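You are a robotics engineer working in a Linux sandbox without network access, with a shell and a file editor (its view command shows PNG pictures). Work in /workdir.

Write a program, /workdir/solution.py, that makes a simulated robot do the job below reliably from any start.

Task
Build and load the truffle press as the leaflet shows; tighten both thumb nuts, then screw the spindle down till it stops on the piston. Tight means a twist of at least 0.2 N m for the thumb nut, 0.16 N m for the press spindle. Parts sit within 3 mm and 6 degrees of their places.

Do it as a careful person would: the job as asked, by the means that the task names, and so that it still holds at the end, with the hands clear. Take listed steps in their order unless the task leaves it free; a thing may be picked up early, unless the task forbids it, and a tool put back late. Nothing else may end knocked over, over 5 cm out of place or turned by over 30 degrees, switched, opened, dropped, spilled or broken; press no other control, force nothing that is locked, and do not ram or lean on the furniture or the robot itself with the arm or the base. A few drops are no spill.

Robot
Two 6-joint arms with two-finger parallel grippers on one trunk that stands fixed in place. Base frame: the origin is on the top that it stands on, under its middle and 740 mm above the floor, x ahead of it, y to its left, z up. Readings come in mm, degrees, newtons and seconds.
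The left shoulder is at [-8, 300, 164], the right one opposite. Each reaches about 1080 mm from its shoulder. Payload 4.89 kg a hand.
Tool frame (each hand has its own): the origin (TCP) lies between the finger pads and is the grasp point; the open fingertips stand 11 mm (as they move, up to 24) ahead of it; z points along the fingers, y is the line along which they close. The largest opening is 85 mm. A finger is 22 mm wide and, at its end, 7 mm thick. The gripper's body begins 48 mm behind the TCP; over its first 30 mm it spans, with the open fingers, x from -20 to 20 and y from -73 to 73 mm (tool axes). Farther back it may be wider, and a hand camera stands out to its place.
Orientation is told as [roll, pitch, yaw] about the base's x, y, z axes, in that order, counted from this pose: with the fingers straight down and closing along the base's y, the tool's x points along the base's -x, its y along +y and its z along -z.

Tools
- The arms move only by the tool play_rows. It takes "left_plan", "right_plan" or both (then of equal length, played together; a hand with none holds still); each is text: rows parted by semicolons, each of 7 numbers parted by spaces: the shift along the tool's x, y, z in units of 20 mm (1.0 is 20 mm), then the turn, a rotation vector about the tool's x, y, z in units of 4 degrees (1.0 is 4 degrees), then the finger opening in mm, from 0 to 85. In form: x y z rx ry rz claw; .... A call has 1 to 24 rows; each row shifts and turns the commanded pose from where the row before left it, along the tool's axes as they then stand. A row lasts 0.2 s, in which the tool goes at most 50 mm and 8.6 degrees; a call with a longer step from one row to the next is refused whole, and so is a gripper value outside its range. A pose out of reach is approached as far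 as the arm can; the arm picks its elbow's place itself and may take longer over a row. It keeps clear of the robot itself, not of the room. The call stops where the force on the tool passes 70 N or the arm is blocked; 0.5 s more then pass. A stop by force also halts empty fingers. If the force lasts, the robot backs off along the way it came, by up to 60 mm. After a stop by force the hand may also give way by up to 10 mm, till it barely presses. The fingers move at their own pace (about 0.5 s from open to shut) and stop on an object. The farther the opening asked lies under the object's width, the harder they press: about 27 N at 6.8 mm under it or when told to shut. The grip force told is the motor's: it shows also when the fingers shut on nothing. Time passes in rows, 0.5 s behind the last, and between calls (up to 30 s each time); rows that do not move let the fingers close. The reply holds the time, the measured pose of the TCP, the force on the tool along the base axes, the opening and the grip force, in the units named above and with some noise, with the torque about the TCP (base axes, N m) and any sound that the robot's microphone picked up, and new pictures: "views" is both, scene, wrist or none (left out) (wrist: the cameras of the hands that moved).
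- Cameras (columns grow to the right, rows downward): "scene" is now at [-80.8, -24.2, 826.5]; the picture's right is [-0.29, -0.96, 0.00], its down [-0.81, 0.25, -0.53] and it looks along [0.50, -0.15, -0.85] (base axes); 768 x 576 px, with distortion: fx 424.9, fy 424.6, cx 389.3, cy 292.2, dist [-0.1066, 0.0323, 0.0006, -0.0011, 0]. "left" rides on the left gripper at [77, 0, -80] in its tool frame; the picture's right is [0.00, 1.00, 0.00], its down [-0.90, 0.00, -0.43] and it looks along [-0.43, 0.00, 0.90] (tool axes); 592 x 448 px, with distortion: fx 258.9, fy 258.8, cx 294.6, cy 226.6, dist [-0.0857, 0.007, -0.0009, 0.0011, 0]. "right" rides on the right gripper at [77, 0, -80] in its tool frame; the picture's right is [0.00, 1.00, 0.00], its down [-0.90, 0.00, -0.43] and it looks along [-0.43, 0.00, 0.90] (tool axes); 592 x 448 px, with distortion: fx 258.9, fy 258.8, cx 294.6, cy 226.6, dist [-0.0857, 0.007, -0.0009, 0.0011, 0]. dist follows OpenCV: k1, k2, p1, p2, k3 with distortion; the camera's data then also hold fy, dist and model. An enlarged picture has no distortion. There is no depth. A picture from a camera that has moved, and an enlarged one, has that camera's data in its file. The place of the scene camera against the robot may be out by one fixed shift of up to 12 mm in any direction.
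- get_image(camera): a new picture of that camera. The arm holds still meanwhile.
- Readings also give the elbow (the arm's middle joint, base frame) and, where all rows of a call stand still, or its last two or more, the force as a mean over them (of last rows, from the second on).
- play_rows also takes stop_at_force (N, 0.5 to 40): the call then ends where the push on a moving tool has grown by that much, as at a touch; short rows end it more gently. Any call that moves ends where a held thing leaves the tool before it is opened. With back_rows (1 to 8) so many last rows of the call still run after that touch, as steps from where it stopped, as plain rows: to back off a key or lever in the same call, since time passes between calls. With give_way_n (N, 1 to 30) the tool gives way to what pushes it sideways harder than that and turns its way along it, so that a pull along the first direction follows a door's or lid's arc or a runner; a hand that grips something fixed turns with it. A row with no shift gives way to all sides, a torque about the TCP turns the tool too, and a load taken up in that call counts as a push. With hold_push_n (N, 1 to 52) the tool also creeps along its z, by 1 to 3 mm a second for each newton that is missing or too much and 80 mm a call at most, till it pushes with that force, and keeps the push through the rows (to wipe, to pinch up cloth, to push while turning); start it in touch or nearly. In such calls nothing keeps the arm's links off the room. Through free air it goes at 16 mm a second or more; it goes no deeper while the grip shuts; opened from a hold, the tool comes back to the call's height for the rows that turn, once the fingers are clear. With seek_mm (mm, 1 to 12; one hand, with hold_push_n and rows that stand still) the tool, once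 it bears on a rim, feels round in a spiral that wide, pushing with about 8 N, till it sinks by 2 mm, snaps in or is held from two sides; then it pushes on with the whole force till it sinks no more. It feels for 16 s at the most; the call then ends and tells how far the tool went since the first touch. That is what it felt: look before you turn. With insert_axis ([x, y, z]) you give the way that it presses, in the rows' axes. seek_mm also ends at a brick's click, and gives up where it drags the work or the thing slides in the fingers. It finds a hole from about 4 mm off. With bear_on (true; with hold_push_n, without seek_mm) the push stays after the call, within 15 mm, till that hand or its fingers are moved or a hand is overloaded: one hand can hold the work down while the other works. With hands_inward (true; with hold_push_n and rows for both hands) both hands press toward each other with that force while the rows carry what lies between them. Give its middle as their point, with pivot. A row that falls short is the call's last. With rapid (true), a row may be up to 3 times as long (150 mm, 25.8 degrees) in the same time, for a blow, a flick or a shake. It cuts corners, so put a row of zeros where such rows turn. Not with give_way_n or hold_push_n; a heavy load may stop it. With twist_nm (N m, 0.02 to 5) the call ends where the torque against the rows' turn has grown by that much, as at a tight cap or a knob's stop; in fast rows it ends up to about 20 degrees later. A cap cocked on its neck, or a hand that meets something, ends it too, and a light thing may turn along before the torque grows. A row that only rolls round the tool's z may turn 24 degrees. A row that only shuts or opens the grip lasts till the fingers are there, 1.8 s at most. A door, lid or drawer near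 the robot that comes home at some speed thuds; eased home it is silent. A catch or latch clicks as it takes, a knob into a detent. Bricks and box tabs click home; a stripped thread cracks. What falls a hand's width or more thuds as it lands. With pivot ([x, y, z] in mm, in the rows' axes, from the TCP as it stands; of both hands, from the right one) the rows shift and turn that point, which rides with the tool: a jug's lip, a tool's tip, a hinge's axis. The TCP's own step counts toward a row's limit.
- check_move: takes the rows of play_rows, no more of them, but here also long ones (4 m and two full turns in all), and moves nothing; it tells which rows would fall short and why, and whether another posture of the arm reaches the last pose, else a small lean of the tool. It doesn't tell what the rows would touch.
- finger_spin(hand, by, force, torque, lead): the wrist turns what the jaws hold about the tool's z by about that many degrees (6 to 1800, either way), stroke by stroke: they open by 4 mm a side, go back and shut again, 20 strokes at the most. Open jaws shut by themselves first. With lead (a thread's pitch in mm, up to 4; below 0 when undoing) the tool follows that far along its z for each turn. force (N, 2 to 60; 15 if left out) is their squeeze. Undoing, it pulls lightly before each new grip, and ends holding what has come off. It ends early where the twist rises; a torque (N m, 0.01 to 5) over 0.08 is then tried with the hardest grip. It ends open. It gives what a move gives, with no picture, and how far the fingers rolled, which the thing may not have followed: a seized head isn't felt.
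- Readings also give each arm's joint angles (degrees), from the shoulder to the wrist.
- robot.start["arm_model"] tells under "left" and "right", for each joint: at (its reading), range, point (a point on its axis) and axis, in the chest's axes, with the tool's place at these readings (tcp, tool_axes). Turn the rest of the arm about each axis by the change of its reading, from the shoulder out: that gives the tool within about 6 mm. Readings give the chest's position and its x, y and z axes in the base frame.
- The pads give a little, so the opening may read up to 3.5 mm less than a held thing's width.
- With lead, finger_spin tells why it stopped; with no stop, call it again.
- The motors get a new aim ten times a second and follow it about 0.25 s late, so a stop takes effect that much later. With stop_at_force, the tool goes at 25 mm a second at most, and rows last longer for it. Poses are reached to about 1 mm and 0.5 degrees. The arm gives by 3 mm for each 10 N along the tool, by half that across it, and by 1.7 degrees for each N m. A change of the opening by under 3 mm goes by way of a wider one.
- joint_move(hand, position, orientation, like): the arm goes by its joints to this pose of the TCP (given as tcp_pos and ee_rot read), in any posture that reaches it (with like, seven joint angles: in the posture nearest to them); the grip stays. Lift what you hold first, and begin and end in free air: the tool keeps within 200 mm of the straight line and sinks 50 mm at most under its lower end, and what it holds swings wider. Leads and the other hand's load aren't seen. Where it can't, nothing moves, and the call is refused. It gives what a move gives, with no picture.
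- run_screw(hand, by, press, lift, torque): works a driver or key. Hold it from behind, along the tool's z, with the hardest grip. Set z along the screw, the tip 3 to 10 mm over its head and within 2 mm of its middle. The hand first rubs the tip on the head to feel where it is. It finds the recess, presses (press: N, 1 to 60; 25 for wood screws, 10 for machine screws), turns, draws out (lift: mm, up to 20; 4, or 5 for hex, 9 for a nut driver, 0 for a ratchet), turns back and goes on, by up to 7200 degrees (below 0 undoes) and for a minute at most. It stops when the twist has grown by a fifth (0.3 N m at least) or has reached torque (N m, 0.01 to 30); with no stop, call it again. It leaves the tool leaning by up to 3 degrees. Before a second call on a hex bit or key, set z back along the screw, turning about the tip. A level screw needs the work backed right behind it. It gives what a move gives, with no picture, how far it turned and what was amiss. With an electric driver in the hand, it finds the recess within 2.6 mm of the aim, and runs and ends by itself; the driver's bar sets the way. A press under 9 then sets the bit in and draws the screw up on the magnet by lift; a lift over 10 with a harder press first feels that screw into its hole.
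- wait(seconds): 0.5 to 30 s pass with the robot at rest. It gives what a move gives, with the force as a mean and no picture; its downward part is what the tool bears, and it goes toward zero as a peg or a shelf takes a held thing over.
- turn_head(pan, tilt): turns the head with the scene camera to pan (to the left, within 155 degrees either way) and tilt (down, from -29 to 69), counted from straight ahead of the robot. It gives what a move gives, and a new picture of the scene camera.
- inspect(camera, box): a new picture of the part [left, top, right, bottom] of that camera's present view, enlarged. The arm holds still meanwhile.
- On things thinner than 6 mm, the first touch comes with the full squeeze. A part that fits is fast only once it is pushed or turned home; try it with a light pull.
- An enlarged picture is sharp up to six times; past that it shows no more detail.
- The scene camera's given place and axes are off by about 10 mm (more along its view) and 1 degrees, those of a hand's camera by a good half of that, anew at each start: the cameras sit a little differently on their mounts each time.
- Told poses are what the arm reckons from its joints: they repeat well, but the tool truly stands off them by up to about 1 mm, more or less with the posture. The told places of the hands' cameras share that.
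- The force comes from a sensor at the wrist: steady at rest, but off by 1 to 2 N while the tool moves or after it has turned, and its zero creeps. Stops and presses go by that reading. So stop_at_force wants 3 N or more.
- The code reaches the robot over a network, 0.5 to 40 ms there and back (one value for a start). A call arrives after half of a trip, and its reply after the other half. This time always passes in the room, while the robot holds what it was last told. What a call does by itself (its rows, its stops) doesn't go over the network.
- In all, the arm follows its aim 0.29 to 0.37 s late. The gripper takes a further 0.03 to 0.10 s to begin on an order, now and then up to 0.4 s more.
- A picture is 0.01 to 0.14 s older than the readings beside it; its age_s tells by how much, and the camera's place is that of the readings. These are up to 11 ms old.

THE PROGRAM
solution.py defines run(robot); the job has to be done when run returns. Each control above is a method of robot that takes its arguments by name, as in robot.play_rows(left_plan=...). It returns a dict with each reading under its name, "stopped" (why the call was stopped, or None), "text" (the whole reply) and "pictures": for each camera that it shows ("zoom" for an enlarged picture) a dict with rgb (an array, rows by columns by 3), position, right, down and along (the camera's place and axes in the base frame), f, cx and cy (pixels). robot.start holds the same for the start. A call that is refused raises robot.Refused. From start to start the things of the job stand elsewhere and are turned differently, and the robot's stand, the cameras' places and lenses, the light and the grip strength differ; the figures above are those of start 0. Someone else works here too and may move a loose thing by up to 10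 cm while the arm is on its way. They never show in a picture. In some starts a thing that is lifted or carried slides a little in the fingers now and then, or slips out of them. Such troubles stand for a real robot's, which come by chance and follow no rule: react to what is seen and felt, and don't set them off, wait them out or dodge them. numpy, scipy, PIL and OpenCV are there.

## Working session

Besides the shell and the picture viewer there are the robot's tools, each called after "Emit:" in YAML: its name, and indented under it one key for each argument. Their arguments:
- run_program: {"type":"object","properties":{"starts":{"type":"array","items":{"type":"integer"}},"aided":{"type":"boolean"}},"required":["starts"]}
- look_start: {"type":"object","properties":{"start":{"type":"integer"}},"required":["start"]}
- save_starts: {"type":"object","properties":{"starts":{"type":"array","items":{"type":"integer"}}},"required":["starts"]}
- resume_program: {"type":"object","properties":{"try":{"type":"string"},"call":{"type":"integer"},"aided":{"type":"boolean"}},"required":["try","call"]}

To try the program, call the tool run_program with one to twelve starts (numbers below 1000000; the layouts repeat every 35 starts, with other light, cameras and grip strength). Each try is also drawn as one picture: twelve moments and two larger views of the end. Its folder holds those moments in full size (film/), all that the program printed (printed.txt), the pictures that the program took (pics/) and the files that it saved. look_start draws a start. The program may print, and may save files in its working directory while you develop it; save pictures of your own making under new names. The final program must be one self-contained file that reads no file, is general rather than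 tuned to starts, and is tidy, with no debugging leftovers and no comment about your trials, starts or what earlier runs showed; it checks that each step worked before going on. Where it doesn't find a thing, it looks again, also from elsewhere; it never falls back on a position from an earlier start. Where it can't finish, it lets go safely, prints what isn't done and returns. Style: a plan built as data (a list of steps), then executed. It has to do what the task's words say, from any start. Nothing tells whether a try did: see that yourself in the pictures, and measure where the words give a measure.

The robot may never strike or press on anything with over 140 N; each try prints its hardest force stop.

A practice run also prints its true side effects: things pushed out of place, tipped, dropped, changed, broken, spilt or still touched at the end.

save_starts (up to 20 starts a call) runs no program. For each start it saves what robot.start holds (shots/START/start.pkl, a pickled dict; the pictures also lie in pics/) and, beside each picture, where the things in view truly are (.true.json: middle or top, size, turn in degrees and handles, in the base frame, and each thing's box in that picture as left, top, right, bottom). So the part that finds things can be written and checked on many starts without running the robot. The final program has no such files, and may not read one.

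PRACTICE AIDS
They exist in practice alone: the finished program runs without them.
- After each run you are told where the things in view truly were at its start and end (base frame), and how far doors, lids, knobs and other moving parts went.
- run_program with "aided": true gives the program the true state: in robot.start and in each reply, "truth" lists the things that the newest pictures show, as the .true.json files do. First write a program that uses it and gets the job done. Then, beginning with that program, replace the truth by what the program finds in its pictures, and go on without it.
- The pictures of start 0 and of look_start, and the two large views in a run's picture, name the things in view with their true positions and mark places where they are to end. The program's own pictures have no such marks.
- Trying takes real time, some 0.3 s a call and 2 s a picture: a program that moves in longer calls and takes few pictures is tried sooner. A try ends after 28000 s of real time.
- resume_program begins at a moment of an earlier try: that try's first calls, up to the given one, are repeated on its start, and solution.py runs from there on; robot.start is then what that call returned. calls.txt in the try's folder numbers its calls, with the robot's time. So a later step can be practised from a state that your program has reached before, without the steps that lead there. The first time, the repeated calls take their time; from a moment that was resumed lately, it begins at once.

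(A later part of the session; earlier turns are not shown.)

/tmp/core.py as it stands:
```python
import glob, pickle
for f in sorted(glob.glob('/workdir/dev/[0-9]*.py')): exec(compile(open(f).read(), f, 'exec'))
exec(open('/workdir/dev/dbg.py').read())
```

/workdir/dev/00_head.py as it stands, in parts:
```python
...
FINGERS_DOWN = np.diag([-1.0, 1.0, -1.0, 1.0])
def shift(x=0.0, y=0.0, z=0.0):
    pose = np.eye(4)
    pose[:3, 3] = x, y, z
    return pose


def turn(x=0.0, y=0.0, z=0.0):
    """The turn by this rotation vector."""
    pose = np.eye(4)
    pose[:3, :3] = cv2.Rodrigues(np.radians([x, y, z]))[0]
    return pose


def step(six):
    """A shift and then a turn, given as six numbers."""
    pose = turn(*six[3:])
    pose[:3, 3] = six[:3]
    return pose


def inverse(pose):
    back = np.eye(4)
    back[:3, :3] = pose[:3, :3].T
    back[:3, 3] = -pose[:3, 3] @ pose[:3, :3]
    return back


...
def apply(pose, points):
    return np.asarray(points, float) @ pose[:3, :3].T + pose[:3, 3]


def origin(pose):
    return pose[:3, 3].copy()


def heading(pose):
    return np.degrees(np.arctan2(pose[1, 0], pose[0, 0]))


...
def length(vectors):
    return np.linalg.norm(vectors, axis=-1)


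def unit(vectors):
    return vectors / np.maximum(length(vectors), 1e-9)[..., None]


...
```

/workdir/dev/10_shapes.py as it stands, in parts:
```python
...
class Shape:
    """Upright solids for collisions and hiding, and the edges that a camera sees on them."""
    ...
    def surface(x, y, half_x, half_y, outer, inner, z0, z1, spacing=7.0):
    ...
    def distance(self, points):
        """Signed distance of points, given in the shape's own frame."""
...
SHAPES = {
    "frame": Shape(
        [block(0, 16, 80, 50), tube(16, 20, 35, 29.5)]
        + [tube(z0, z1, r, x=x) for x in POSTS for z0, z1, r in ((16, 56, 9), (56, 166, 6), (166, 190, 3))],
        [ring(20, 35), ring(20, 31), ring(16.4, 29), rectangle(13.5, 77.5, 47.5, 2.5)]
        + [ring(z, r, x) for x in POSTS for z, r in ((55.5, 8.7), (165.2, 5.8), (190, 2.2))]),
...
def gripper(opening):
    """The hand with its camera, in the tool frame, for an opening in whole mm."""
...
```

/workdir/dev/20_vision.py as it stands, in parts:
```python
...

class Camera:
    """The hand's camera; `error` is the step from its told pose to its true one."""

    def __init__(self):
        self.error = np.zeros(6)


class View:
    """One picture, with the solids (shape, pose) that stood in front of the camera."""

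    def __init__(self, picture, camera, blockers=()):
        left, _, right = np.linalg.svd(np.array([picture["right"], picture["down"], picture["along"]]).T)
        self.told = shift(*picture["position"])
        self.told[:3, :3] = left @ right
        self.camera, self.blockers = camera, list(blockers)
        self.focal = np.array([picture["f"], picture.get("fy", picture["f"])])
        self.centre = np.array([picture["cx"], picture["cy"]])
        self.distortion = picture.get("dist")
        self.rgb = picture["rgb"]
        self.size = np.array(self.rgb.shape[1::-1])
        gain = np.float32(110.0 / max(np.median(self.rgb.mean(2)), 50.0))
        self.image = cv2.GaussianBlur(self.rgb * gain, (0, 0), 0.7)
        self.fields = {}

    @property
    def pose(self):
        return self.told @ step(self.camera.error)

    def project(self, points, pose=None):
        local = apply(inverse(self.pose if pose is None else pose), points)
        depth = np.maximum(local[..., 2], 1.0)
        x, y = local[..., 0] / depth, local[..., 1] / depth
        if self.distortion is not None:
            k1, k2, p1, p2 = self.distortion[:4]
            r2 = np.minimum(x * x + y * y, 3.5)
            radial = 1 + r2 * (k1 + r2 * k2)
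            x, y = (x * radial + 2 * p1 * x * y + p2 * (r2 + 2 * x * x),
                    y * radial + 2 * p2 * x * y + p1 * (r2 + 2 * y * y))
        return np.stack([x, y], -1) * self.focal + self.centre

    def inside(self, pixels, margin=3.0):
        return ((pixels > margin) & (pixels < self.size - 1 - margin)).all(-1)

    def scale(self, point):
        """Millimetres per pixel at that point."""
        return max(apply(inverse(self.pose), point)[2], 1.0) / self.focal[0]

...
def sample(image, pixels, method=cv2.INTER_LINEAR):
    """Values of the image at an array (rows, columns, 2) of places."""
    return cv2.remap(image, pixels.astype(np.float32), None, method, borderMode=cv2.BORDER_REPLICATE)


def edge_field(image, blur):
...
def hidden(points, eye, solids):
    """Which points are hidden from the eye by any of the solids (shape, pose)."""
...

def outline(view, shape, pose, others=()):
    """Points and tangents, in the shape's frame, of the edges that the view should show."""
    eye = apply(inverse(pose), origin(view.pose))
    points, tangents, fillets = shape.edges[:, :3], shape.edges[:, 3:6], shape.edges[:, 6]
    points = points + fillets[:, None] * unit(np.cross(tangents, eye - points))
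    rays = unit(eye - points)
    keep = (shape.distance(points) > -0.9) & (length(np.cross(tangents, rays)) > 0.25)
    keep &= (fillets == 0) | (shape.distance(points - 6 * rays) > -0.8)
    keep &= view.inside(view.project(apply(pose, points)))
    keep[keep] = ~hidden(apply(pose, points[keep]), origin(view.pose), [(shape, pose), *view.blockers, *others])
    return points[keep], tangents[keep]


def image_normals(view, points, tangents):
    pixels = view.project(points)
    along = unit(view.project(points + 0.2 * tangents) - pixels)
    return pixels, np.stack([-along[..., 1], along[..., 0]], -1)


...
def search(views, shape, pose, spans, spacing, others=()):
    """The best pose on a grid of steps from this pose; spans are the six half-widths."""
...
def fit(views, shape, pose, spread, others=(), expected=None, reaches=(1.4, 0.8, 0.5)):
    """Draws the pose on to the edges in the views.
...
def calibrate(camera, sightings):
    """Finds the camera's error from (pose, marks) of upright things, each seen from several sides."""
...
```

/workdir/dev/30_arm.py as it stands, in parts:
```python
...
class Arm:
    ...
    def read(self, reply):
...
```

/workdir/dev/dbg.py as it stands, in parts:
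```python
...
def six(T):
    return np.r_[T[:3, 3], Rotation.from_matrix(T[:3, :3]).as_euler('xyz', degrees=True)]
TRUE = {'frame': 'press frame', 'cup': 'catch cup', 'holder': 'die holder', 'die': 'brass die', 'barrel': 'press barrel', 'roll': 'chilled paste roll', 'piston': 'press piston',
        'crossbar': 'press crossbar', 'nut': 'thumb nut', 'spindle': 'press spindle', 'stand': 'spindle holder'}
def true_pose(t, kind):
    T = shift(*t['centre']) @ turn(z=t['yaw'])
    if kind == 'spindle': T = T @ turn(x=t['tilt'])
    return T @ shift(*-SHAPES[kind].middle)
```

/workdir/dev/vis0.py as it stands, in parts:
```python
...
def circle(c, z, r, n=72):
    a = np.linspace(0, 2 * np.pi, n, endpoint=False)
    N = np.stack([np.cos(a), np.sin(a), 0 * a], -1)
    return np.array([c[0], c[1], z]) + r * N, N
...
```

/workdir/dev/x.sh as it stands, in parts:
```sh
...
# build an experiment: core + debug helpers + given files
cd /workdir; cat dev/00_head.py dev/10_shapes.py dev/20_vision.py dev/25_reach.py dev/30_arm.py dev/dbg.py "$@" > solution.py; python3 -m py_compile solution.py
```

```bash
cd /workdir
cat > /tmp/data.py <<'E'
exec(open('/tmp/core.py').read())
def load(s, run='016'):
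    st, out = pickle.load(open(f'/workdir/runs/{run}_start{s}/survey.pkl','rb'))
    tr = {}
    for t in st['truth'] + [t for o in out for t in o[2]]: tr[(t['name'], tuple(np.round(np.array(t['centre'])/8)))] = t
    return st, out, list(tr.values())
KIND = {v: k for k, v in TRUE.items()}
E
cat > /tmp/t3.py <<'E'
exec(open('/tmp/data.py').read())
for s in (0, 9, 10):
    st, out, tr = load(s)
    print(s, st['pictures']['right']['position'], st['pictures']['right']['right'], [k for k in st['pictures']['right'] if k != 'rgb'])
    for mode in 'ab':
        cam = Camera(); views = [View(o[0], cam, [(gripper(85), o[1])]) for o in out]
        M = np.mean([inverse(o[1]) @ v.told for o, v in zip(out, views)], 0); u, _, w = np.linalg.svd(M[:3, :3]); M[:3, :3] = u @ w
        if mode == 'a' and s == 9:
            print(six(M))
            for o, v in zip(out, views): print('   ', origin(v.told) - origin(o[1] @ M), o[3])
        if mode == 'b':
            for o, v in zip(out, views): v.told = o[1] @ M
        things = [(KIND[t['name']], true_pose(t, KIND[t['name']])) for t in tr if t['name'] in KIND and KIND[t['name']] not in ('spindle', 'roll')]
        T0 = [T for k, T in things]
        for rnd in range(3):
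            S = []
            for k, T in things:
                marks = []
                for v in views:
                    T1 = search([v], SHAPES[k], T, (14, 14, 0, 0, 0, 0), 1.2) if rnd == 0 else T
                    f = fit([v], SHAPES[k], T1, (10, 10, 0, 0, 0, 10))
                    if f.support > 0.5: marks += f.marks
                S.append((T, marks))
            things = [(k, T) for (k, _), T in zip(things, calibrate(cam, S))]
        D = []
        for k, T in things:
            for v in views:
                f = fit([v], SHAPES[k], T, (10, 10, 0, 0, 0, 10))
                if f.support > 0.5: D.append(origin(f.pose) - origin(T))
        print(mode, cam.error, 'scatter', np.std(D, 0), len(D), 'vs truth', np.mean([origin(T) - origin(t) for (k, T), t in zip(things, T0)], 0), np.std([origin(T) - origin(t) for (k, T), t in zip(things, T0)], 0))
E
python3 /tmp/t3.py
```

```text
0 [  91.9 -808.4  347.1] [-0.  1. -0.] ['position', 'right', 'down', 'along', 'f', 'cx', 'cy', 'fy', 'dist', 'model', 'age_s']
a [-3.08  1.26 -5.5   0.2   0.19 -0.13] scatter [0.37 0.44 0.  ] 75 vs truth [ 0.6  -0.13  0.  ] [0.33 0.25 0.  ]
b [-2.55  1.35 -5.61  0.22  0.14 -0.16] scatter [0.33 0.45 0.  ] 75 vs truth [0.12 0.1  0.  ] [0.31 0.25 0.  ]
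9 [ 446.5 -612.3  427.1] [-0.  1. -0.] ['position', 'right', 'down', 'along', 'f', 'cx', 'cy', 'fy', 'dist', 'model', 'age_s']
[ 76.94   0.09 -79.06 -25.49   0.    89.95]
    [-0.15  0.5   0.01] [-87.9, -40.7, 0.0, 118.1, 77.5, 90.1, -70.1]
    [-0.12  0.13 -0.06] [-50.0, -12.6, 0.0, 103.6, 91.2, 90.0, -79.9]
    [-0.23  0.35  0.07] [-38.0, -14.0, 0.0, 104.7, 90.8, 90.1, -170.2]
    [-0.54  0.56 -0.13] [-30.2, -43.2, 0.0, 118.8, 75.7, 90.1, -120.3]
    [-0.49  0.76  0.21] [-7.2, -16.1, 0.0, 106.1, 89.9, 89.8, -170.1]
    [-0.26  0.52  0.27] [2.1, -37.1, 0.0, 116.9, 79.9, 90.2, 0.1]
    [-0.62  0.43 -0.03] [20.1, -29.9, 0.0, 114.1, 84.4, 90.2, 110.1]
    [-0.42  0.72 -0.19] [34.0, 3.7, 0.0, 88.7, 92.4, 90.0, 170.0]
    [-0.07  0.19 -0.09] [30.9, -2.4, 0.0, 94.9, 92.4, 89.8, 60.0]
    [-0.34  0.2  -0.06] [49.9, -19.0, 0.0, 108.1, 89.2, 89.9, 39.9]
a [ 1.41  3.17  1.68 -0.11 -0.43  0.15] scatter [0.45 0.62 0.  ] 70 vs truth [-0.12  0.77  0.  ] [0.22 0.43 0.  ]
b [ 1.46  3.08  1.77 -0.14 -0.45  0.19] scatter [0.48 0.57 0.  ] 70 vs truth [0.38 0.07 0.  ] [0.3  0.54 0.  ]
10 [ 131.4 -913.8  393. ] [0. 1. 0.] ['position', 'right', 'down', 'along', 'f', 'cx', 'cy', 'fy', 'dist', 'model', 'age_s']
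a [-4.74 -2.54  1.02 -0.39  0.11  0.19] scatter [0.56 0.55 0.  ] 62 vs truth [0.05 0.05 0.  ] [0.38 0.44 0.  ]
b [-4.6  -2.54  1.02 -0.39  0.09  0.18] scatter [0.53 0.58 0.  ] 63 vs truth [ 0.22 -0.01  0.  ] [0.4  0.42 0.  ]
```

```bash
cd /workdir; cat > /tmp/t4.py <<'E'
exec(open('/tmp/data.py').read())
rows=[]
for s,name,half in ((10,'press spindle',90),(15,'press spindle',90),(2,'chilled paste roll',70),(1,'press frame',170)):
    st,out,tr=load(s); c=np.array([t for t in tr if t['name']==name][0]['centre'],float)
    views=[View(o[0],Camera()) for o in out]
    views=sorted([v for v in views if v.inside(v.project(c),40) and v.project(c)[1]<280], key=lambda v:v.scale(c))[:4]
    row=[]
    for v in views:
        u=v.project(c); h=half/v.scale(c); M=np.array([[175/h,0,175-u[0]*175/h],[0,175/h,175-u[1]*175/h]])
        row.append(cv2.warpAffine(v.rgb,M,(350,350),flags=cv2.INTER_CUBIC))
    while len(row)<4: row.append(row[0]*0)
    rows.append(np.hstack(row))
cv2.imwrite('/tmp/m.png',np.vstack(rows)[...,::-1])
E
python3 /tmp/t4.py
```

```text
(no output)
```

View /tmp/m.png

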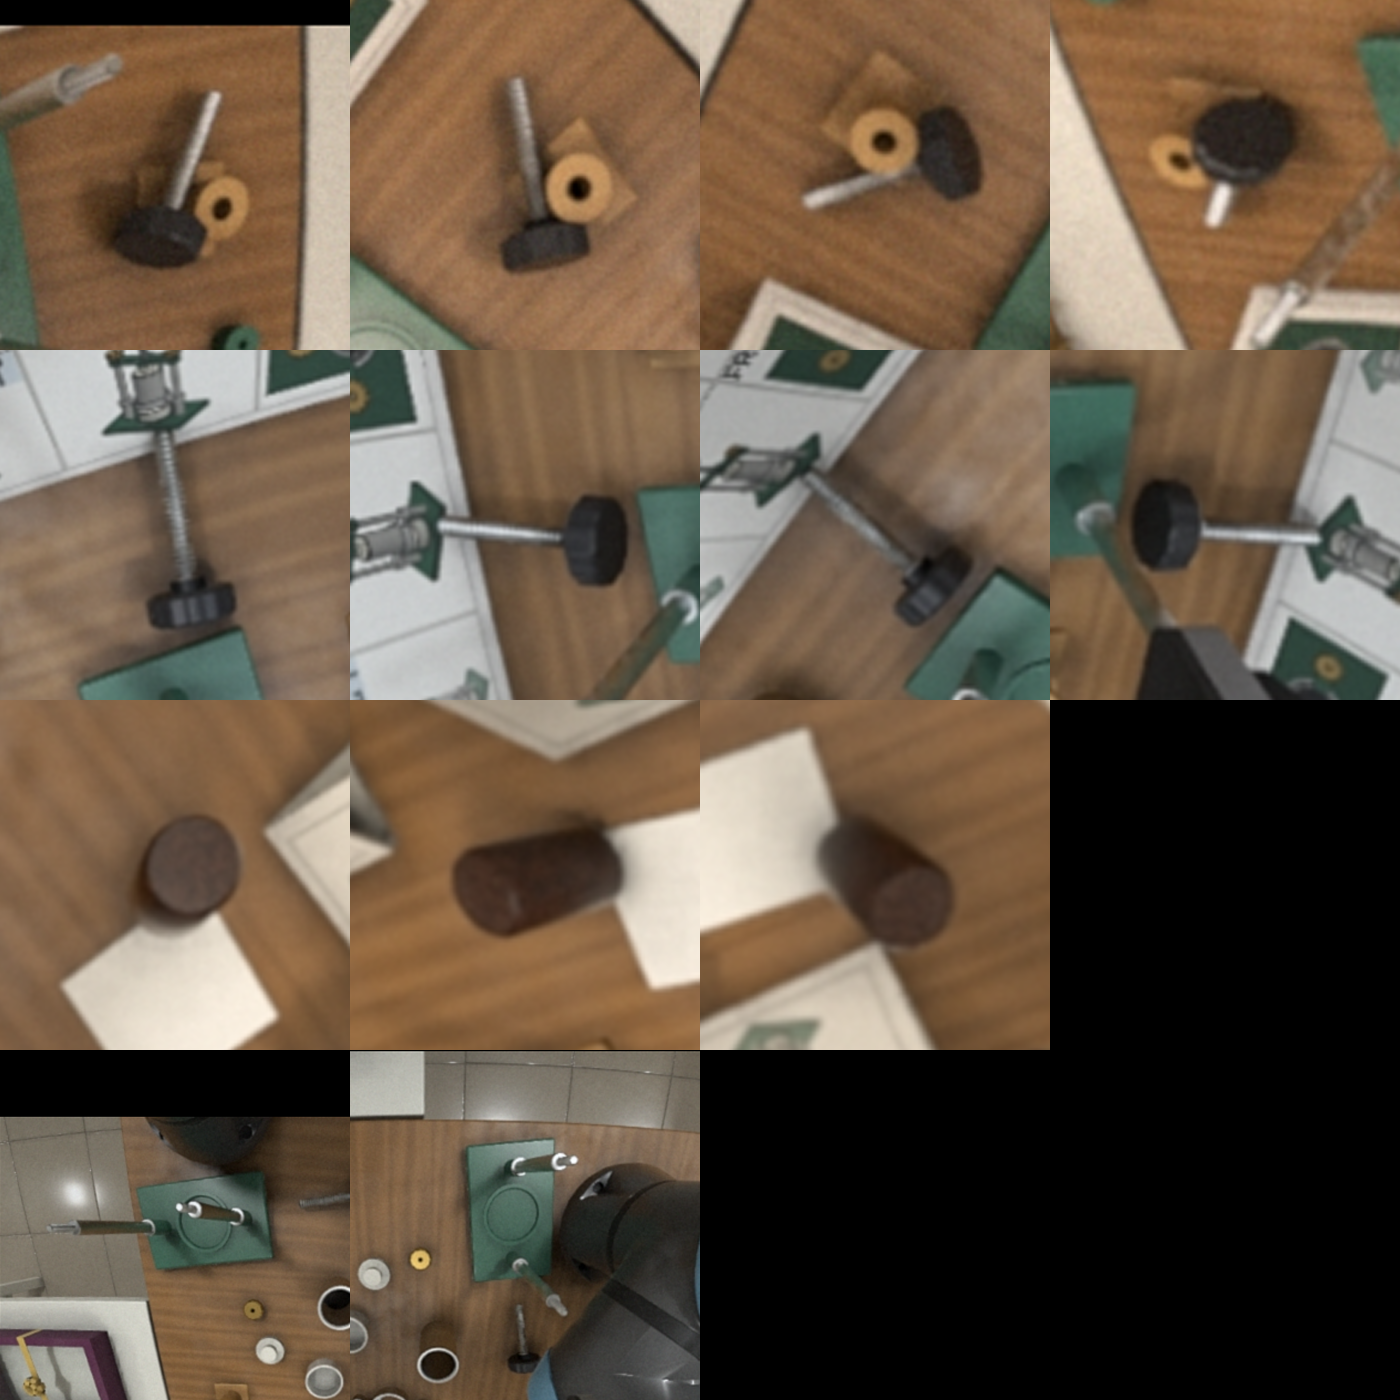

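```bash
cd /workdir; python3 - <<'E'
s=open('dev/20_vision.py').read()
old=s[s.index('class Camera:'):s.index('    def project(')]
new='''class Camera:
    """The hand's camera: its told place in the tool frame, and the step from there to its true one."""

    def __init__(self, picture, tool):
        self.mount = inverse(tool) @ told_pose(picture)
        self.error = np.zeros(6)


def told_pose(picture):
    left, _, right = np.linalg.svd(np.array([picture["right"], picture["down"], picture["along"]]).T)
    pose = shift(*picture["position"])
    pose[:3, :3] = left @ right
    return pose


class View:
    """One picture of the hand's camera, taken at this pose of the tool and opening of the fingers."""

    def __init__(self, picture, camera, tool, opening):
        self.camera, self.told = camera, tool @ camera.mount
        self.hand = (gripper(round(opening)), tool)
        self.focal = np.array([picture["f"], picture.get("fy", picture["f"])])
        self.centre = np.array([picture["cx"], picture["cy"]])
        self.distortion = picture.get("dist")
        self.rgb = picture["rgb"]
        self.size = np.array(self.rgb.shape[1::-1])
        gain = np.float32(110.0 / max(np.median(self.rgb.mean(2)), 50.0))
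        self.image = cv2.GaussianBlur(self.rgb * gain, (0, 0), 0.7)
        self.fields = {}

    @property
    def pose(self):
        return self.told @ step(self.camera.error)

'''
s=s.replace(old,new)
old=s[s.index('def outline('):s.index('def image_normals')]
new='''def facing_edges(shape, pose, eye):
    """Points and tangents, in the shape's frame, of its edges and outlines as seen from the eye."""
    eye = apply(inverse(pose), eye)
    points, tangents, fillets = shape.edges[:, :3], shape.edges[:, 3:6], shape.edges[:, 6]
    points = points + fillets[:, None] * unit(np.cross(tangents, eye - points))
    rays = unit(eye - points)
    keep = (shape.distance(points) > -0.9) & (length(np.cross(tangents, rays)) > 0.25)
    keep &= (fillets == 0) | (shape.distance(points - 6 * rays) > -0.8)
    return points[keep], tangents[keep]


def outline(view, shape, pose, others=()):
    """Those edges that lie in the picture and are hidden by nothing."""
    points, tangents = facing_edges(shape, pose, origin(view.pose))
    keep = view.inside(view.project(apply(pose, points)))
    keep[keep] = ~hidden(apply(pose, points[keep]), origin(view.pose), [(shape, pose), view.hand, *others])
    return points[keep], tangents[keep]


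'''
s=s.replace(old,new)
open('dev/20_vision.py','w').write(s)
E
cat > dev/22_survey.py <<'E'
# ---------------------------------------------------------------- finding things on the table

CELL = 2.0
WINDOW = 560.0


def hand_mask(view):
    """1 where the picture shows the room, 0 where the hand is in the way."""
    shape, tool = view.hand
    mask = np.ones(view.size[::-1], np.float32)
    for solid in shape.solids[shape.solids[:, 7] > -60]:
        points = Shape.surface(*solid)
        pixels = view.project(apply(tool, points[points[:, 2] > -75]))
        cv2.fillConvexPoly(mask, cv2.convexHull(np.round(pixels).astype(np.int32)), 0.0)
    return cv2.erode(mask, np.ones((15, 15)), borderValue=0)


class Overhead:
    """A view redrawn as if from straight above: a level at any height is a scaled copy of it."""

    def __init__(self, view):
        self.eye = origin(view.pose)
        line = np.arange(-WINDOW, WINDOW, CELL)
        points = np.stack(np.broadcast_arrays(line[:, None] + self.eye[0], line + self.eye[1], 0.0), -1)
        pixels = view.project(points)
        ahead = unit(points - self.eye) @ view.pose[:3, 2] > 0.5
        self.seen = sample(hand_mask(view), pixels) * ahead * np.float32(self.eye[2] / length(points - self.eye) > 0.56)
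        self.colour = sample(view.image, pixels)
        self.edges = edge_field(self.colour, 0.8) * self.seen[..., None]

    def level(self, image, height, corner, size):
        scale = self.eye[2] / (self.eye[2] - height)
        x, y = ((corner - self.eye[:2]) * scale + WINDOW) / CELL
        return cv2.warpAffine(image, np.array([[scale, 0, y], [0, scale, x]]), (int(size[1]), int(size[0])),
                              flags=cv2.INTER_LINEAR | cv2.WARP_INVERSE_MAP)


class Survey:
    """Several views of a part of the table, joined level by level."""

    def __init__(self, views, low, high):
        self.views, self.overheads = views, [Overhead(view) for view in views]
        self.corner = np.array(low, float)
        self.size = ((np.array(high) - low) / CELL).astype(int)
        self.levels = {}

    def total(self, name, height):
        return sum(view.level(getattr(view, name), height, self.corner, self.size) for view in self.overheads)

    def edges(self, height):
        """The edge directions on which the views agree at this height."""
        height = 2 * round(height / 2)
        if height not in self.levels:
            self.levels[height] = cv2.split(self.total("edges", height) / (self.total("seen", height) + 1)[..., None])
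        return self.levels[height]

    def scores(self, shape, pose):
        """How well the shape's edges show if this pose is shifted to each cell."""
        eye = np.array([0.0, 0.0, 600.0])
        points, tangents = facing_edges(shape, pose, eye)
        points, tangents = apply(pose, points), tangents @ pose[:3, :3].T
        keep = np.flatnonzero(~hidden(points, eye, [(shape, pose)]) & (np.abs(tangents[:, 2]) < 0.7))
        keep = keep[np.linspace(0, len(keep) - 1, min(72, len(keep))).astype(int)]
        rim = int(shape.radius / CELL) + 2
        rows, columns = self.size - 2 * rim
        total = np.zeros((rows, columns), np.float32)
        for point, (tx, ty) in zip(points[keep], unit(tangents[keep, :2])):
            i, j = np.round(point[:2] / CELL).astype(int) + rim
            for field, weight in zip(self.edges(point[2]), (tx * tx - ty * ty, -2 * tx * ty)):
                cv2.scaleAdd(field[i:i + rows, j:j + columns], weight / len(keep), total, total)
        return np.pad(total, rim)

    def likely(self, shape, poses, count):
        """The best few of these poses at any place, as (score, pose), no two of them alike."""
        found = []
        for pose in poses:
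            scores = self.scores(shape, pose)
            for _ in range(count):
                _, best, _, (j, i) = cv2.minMaxLoc(scores)
                found.append((best, shift(*self.corner + CELL * np.array([i, j])) @ pose))
                cv2.circle(scores, (j, i), 6, 0.0, -1)
        kept = []
        for score, pose in sorted(found, key=lambda entry: -entry[0]):
            if len(kept) < count and all(length(apply(pose, shape.middle) - apply(other, shape.middle)) > 12
                                         or pose[:3, 2] @ other[:3, 2] < 0.8 for _, other in kept):
                kept.append((score, pose))
        return kept


def resting(shape, tilt, yaw, ground=0.0):
    """The pose of a shape that is tipped over by `tilt` and rests with its middle above the origin."""
    pose = turn(z=yaw) @ turn(x=tilt) @ shift(*-shape.middle)
    return shift(z=ground - apply(pose, shape.skin)[:, 2].min()) @ pose


E
cat >> /tmp/data.py <<'E'
def views_of(s, run='016'):
    st, out, tr = load(s, run)
    T = shift(*st['right_tcp_pos']); T[:3, :3] = Rotation.from_euler('xyz', st['right_ee_rot'], degrees=True).as_matrix()
    cam = Camera(st['pictures']['right'], T @ FINGERS_DOWN)
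    return cam, [View(o[0], cam, o[1], 85) for o in out], tr
STARTS = [0, 1, 2, 3, 5, 8, 9, 10, 13, 15]
E
cat > /tmp/t5.py <<'E'
exec(open('/tmp/data.py').read())
cv2.setNumThreads(1)
cals = {}
for s in STARTS:
    cam, views, tr = views_of(s)
    t0 = time.time()
    S = Survey(views, (-80, -820), (760, 200)); t1 = time.time()
    sh = SHAPES['frame']
    c = S.likely(sh, [resting(sh, 0, a) for a in range(0, 180, 5)], 3)
    F = [t for t in tr if t['name'] == 'press frame'][0]
    print(s, 'time %.1f %.1f' % (t1 - t0, time.time() - t1), F['centre'], F['yaw'], [(round(a, 2), np.round(origin(T)[:2]).tolist(), round(heading(T))) for a, T in c])
    if s == 0:
        im = S.total('colour', 16) * 0; w = 1e-3
        for o in S.overheads: im += o.level(o.colour * o.seen[..., None], 16, S.corner, S.size)
        im /= (S.total('seen', 16) + 1e-3)[..., None]
        e = np.hypot(*S.edges(16))
        cv2.imwrite('/tmp/m.png', cv2.resize(np.vstack([im[..., ::-1], np.dstack([e * 255] * 3)])[::-1, ::-1], None, fx=1.6, fy=1.6))
E
python3 /tmp/t5.py
```

```text
0 time 1.7 1.2 [390.0, -255.0, 95.0] -90.0 [(0.31, [376.0, -78.0], 120), (0.3, [390.0, -256.0], 90), (0.29, [152.0, -152.0], 110)]
1 time 0.7 1.0 [201.0, -433.0, 95.0] 96.0 [(0.36, [196.0, -434.0], 95), (0.34, [364.0, -138.0], 145), (0.32, [416.0, -278.0], 110)]
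2 time 1.1 1.2 [399.0, -246.0, 95.0] 77.0 [(0.3, [394.0, -106.0], 170), (0.28, [226.0, -292.0], 100), (0.26, [400.0, -244.0], 75)]
3 time 1.2 1.0 [493.0, -510.0, 95.0] 10.0 [(0.3, [490.0, -506.0], 10), (0.27, [390.0, -264.0], 140), (0.24, [322.0, -158.0], 120)]
5 time 0.8 0.9 [475.0, -293.0, 95.0] -5.0 [(0.25, [352.0, -68.0], 120), (0.25, [198.0, -240.0], 85), (0.21, [474.0, -290.0], 0)]
8 time 0.8 0.9 [390.0, -255.0, 95.0] -90.0 [(0.26, [158.0, -232.0], 65), (0.25, [356.0, -86.0], 130), (0.21, [428.0, -678.0], 0)]
9 time 0.9 0.8 [340.0, -255.0, 95.0] -90.0 [(0.31, [156.0, -154.0], 60), (0.28, [336.0, -92.0], 140), (0.21, [402.0, -680.0], 0)]
10 time 0.9 0.8 [496.0, -496.0, 95.0] -176.0 [(0.33, [496.0, -496.0], 0), (0.32, [332.0, -478.0], 5), (0.27, [316.0, -262.0], 145)]
13 time 0.8 1.0 [350.0, -285.0, 95.0] -171.0 [(0.3, [350.0, -286.0], 5), (0.28, [262.0, -100.0], 105), (0.26, [498.0, 58.0], 50)]
15 time 0.9 0.9 [368.0, -342.0, 95.0] -178.0 [(0.32, [374.0, -132.0], 55), (0.31, [368.0, -340.0], 0), (0.24, [380.0, -144.0], 75)][ WARN:0@3.660] global loadsave.cpp:1063 imwrite_ Unsupported depth image for selected encoder is fallbacked to CV_8U.
```

View /tmp/m.png

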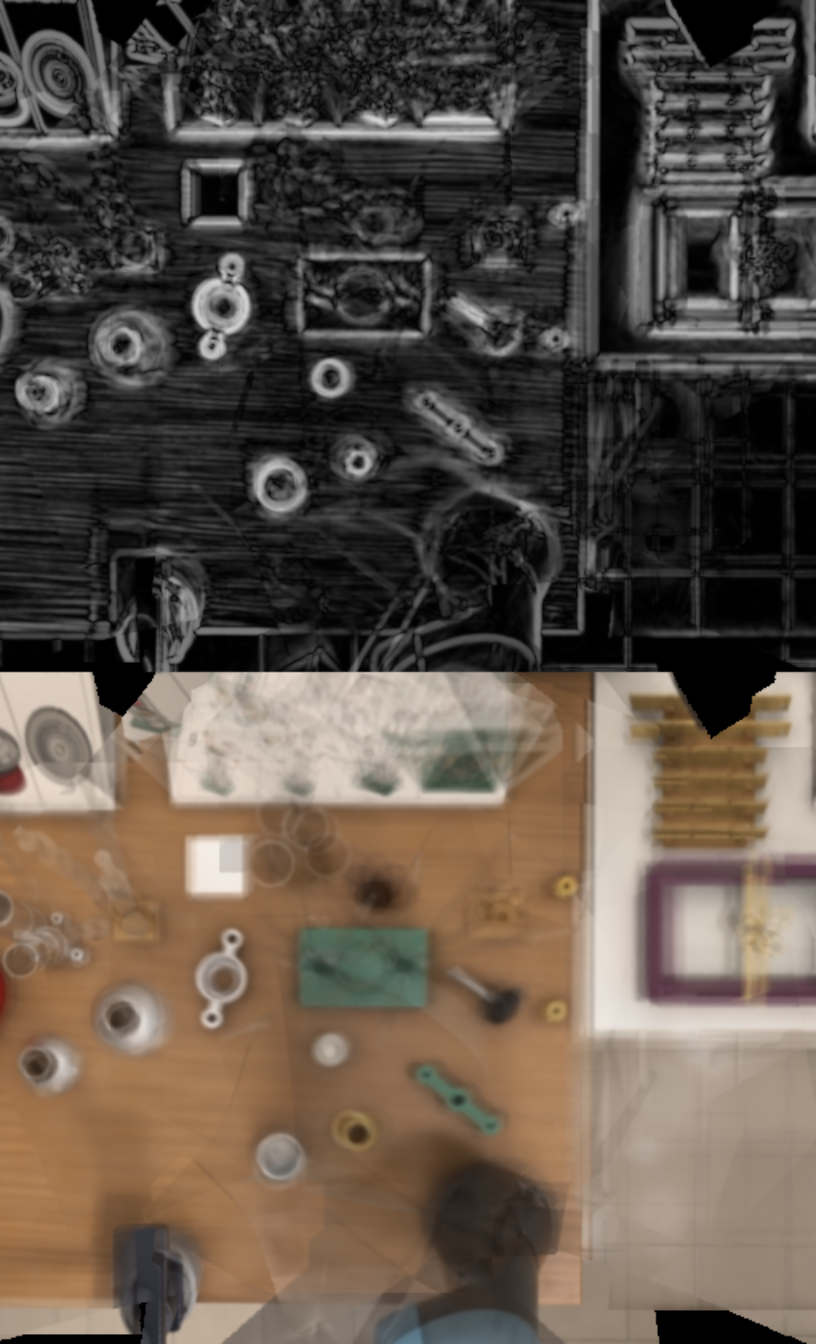

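```bash
cd /workdir; ls; ls dev runs; wc -l dev/*.py
```

```text
__pycache__
dev
pics
runs
shots
solution.py
start0
dev:
00_head.py
10_shapes.py
20_vision.py
22_survey.py
25_reach.py
30_arm.py
dbg.py
e1.py
e10.py
e2.py
e3.py
e4.py
e5.py
e6.py
e7.py
e8.py
e9.py
mont.py
p.sh
vis0.py
x.sh
xa.py
xlib.py

runs:
001_start0
003_start0
004_start0
005_start0
006_start0
007_start0
008_start4
009_start4
010_start4
011_start4
012_start4
013_start4
014_start4
015_start4
016_start0
016_start1
016_start10
016_start13
016_start15
016_start2
016_start3
016_start5
016_start8
016_start9
  101 dev/00_head.py
  118 dev/10_shapes.py
  242 dev/20_vision.py
   95 dev/22_survey.py
   58 dev/25_reach.py
   71 dev/30_arm.py
   39 dev/dbg.py
   25 dev/e1.py
   23 dev/e10.py
   38 dev/e2.py
   26 dev/e3.py
  103 dev/e4.py
   24 dev/e5.py
   14 dev/e6.py
   11 dev/e7.py
   33 dev/e8.py
   36 dev/e9.py
   14 dev/mont.py
   52 dev/vis0.py
  149 dev/xa.py
   78 dev/xlib.py
 1350 total
```

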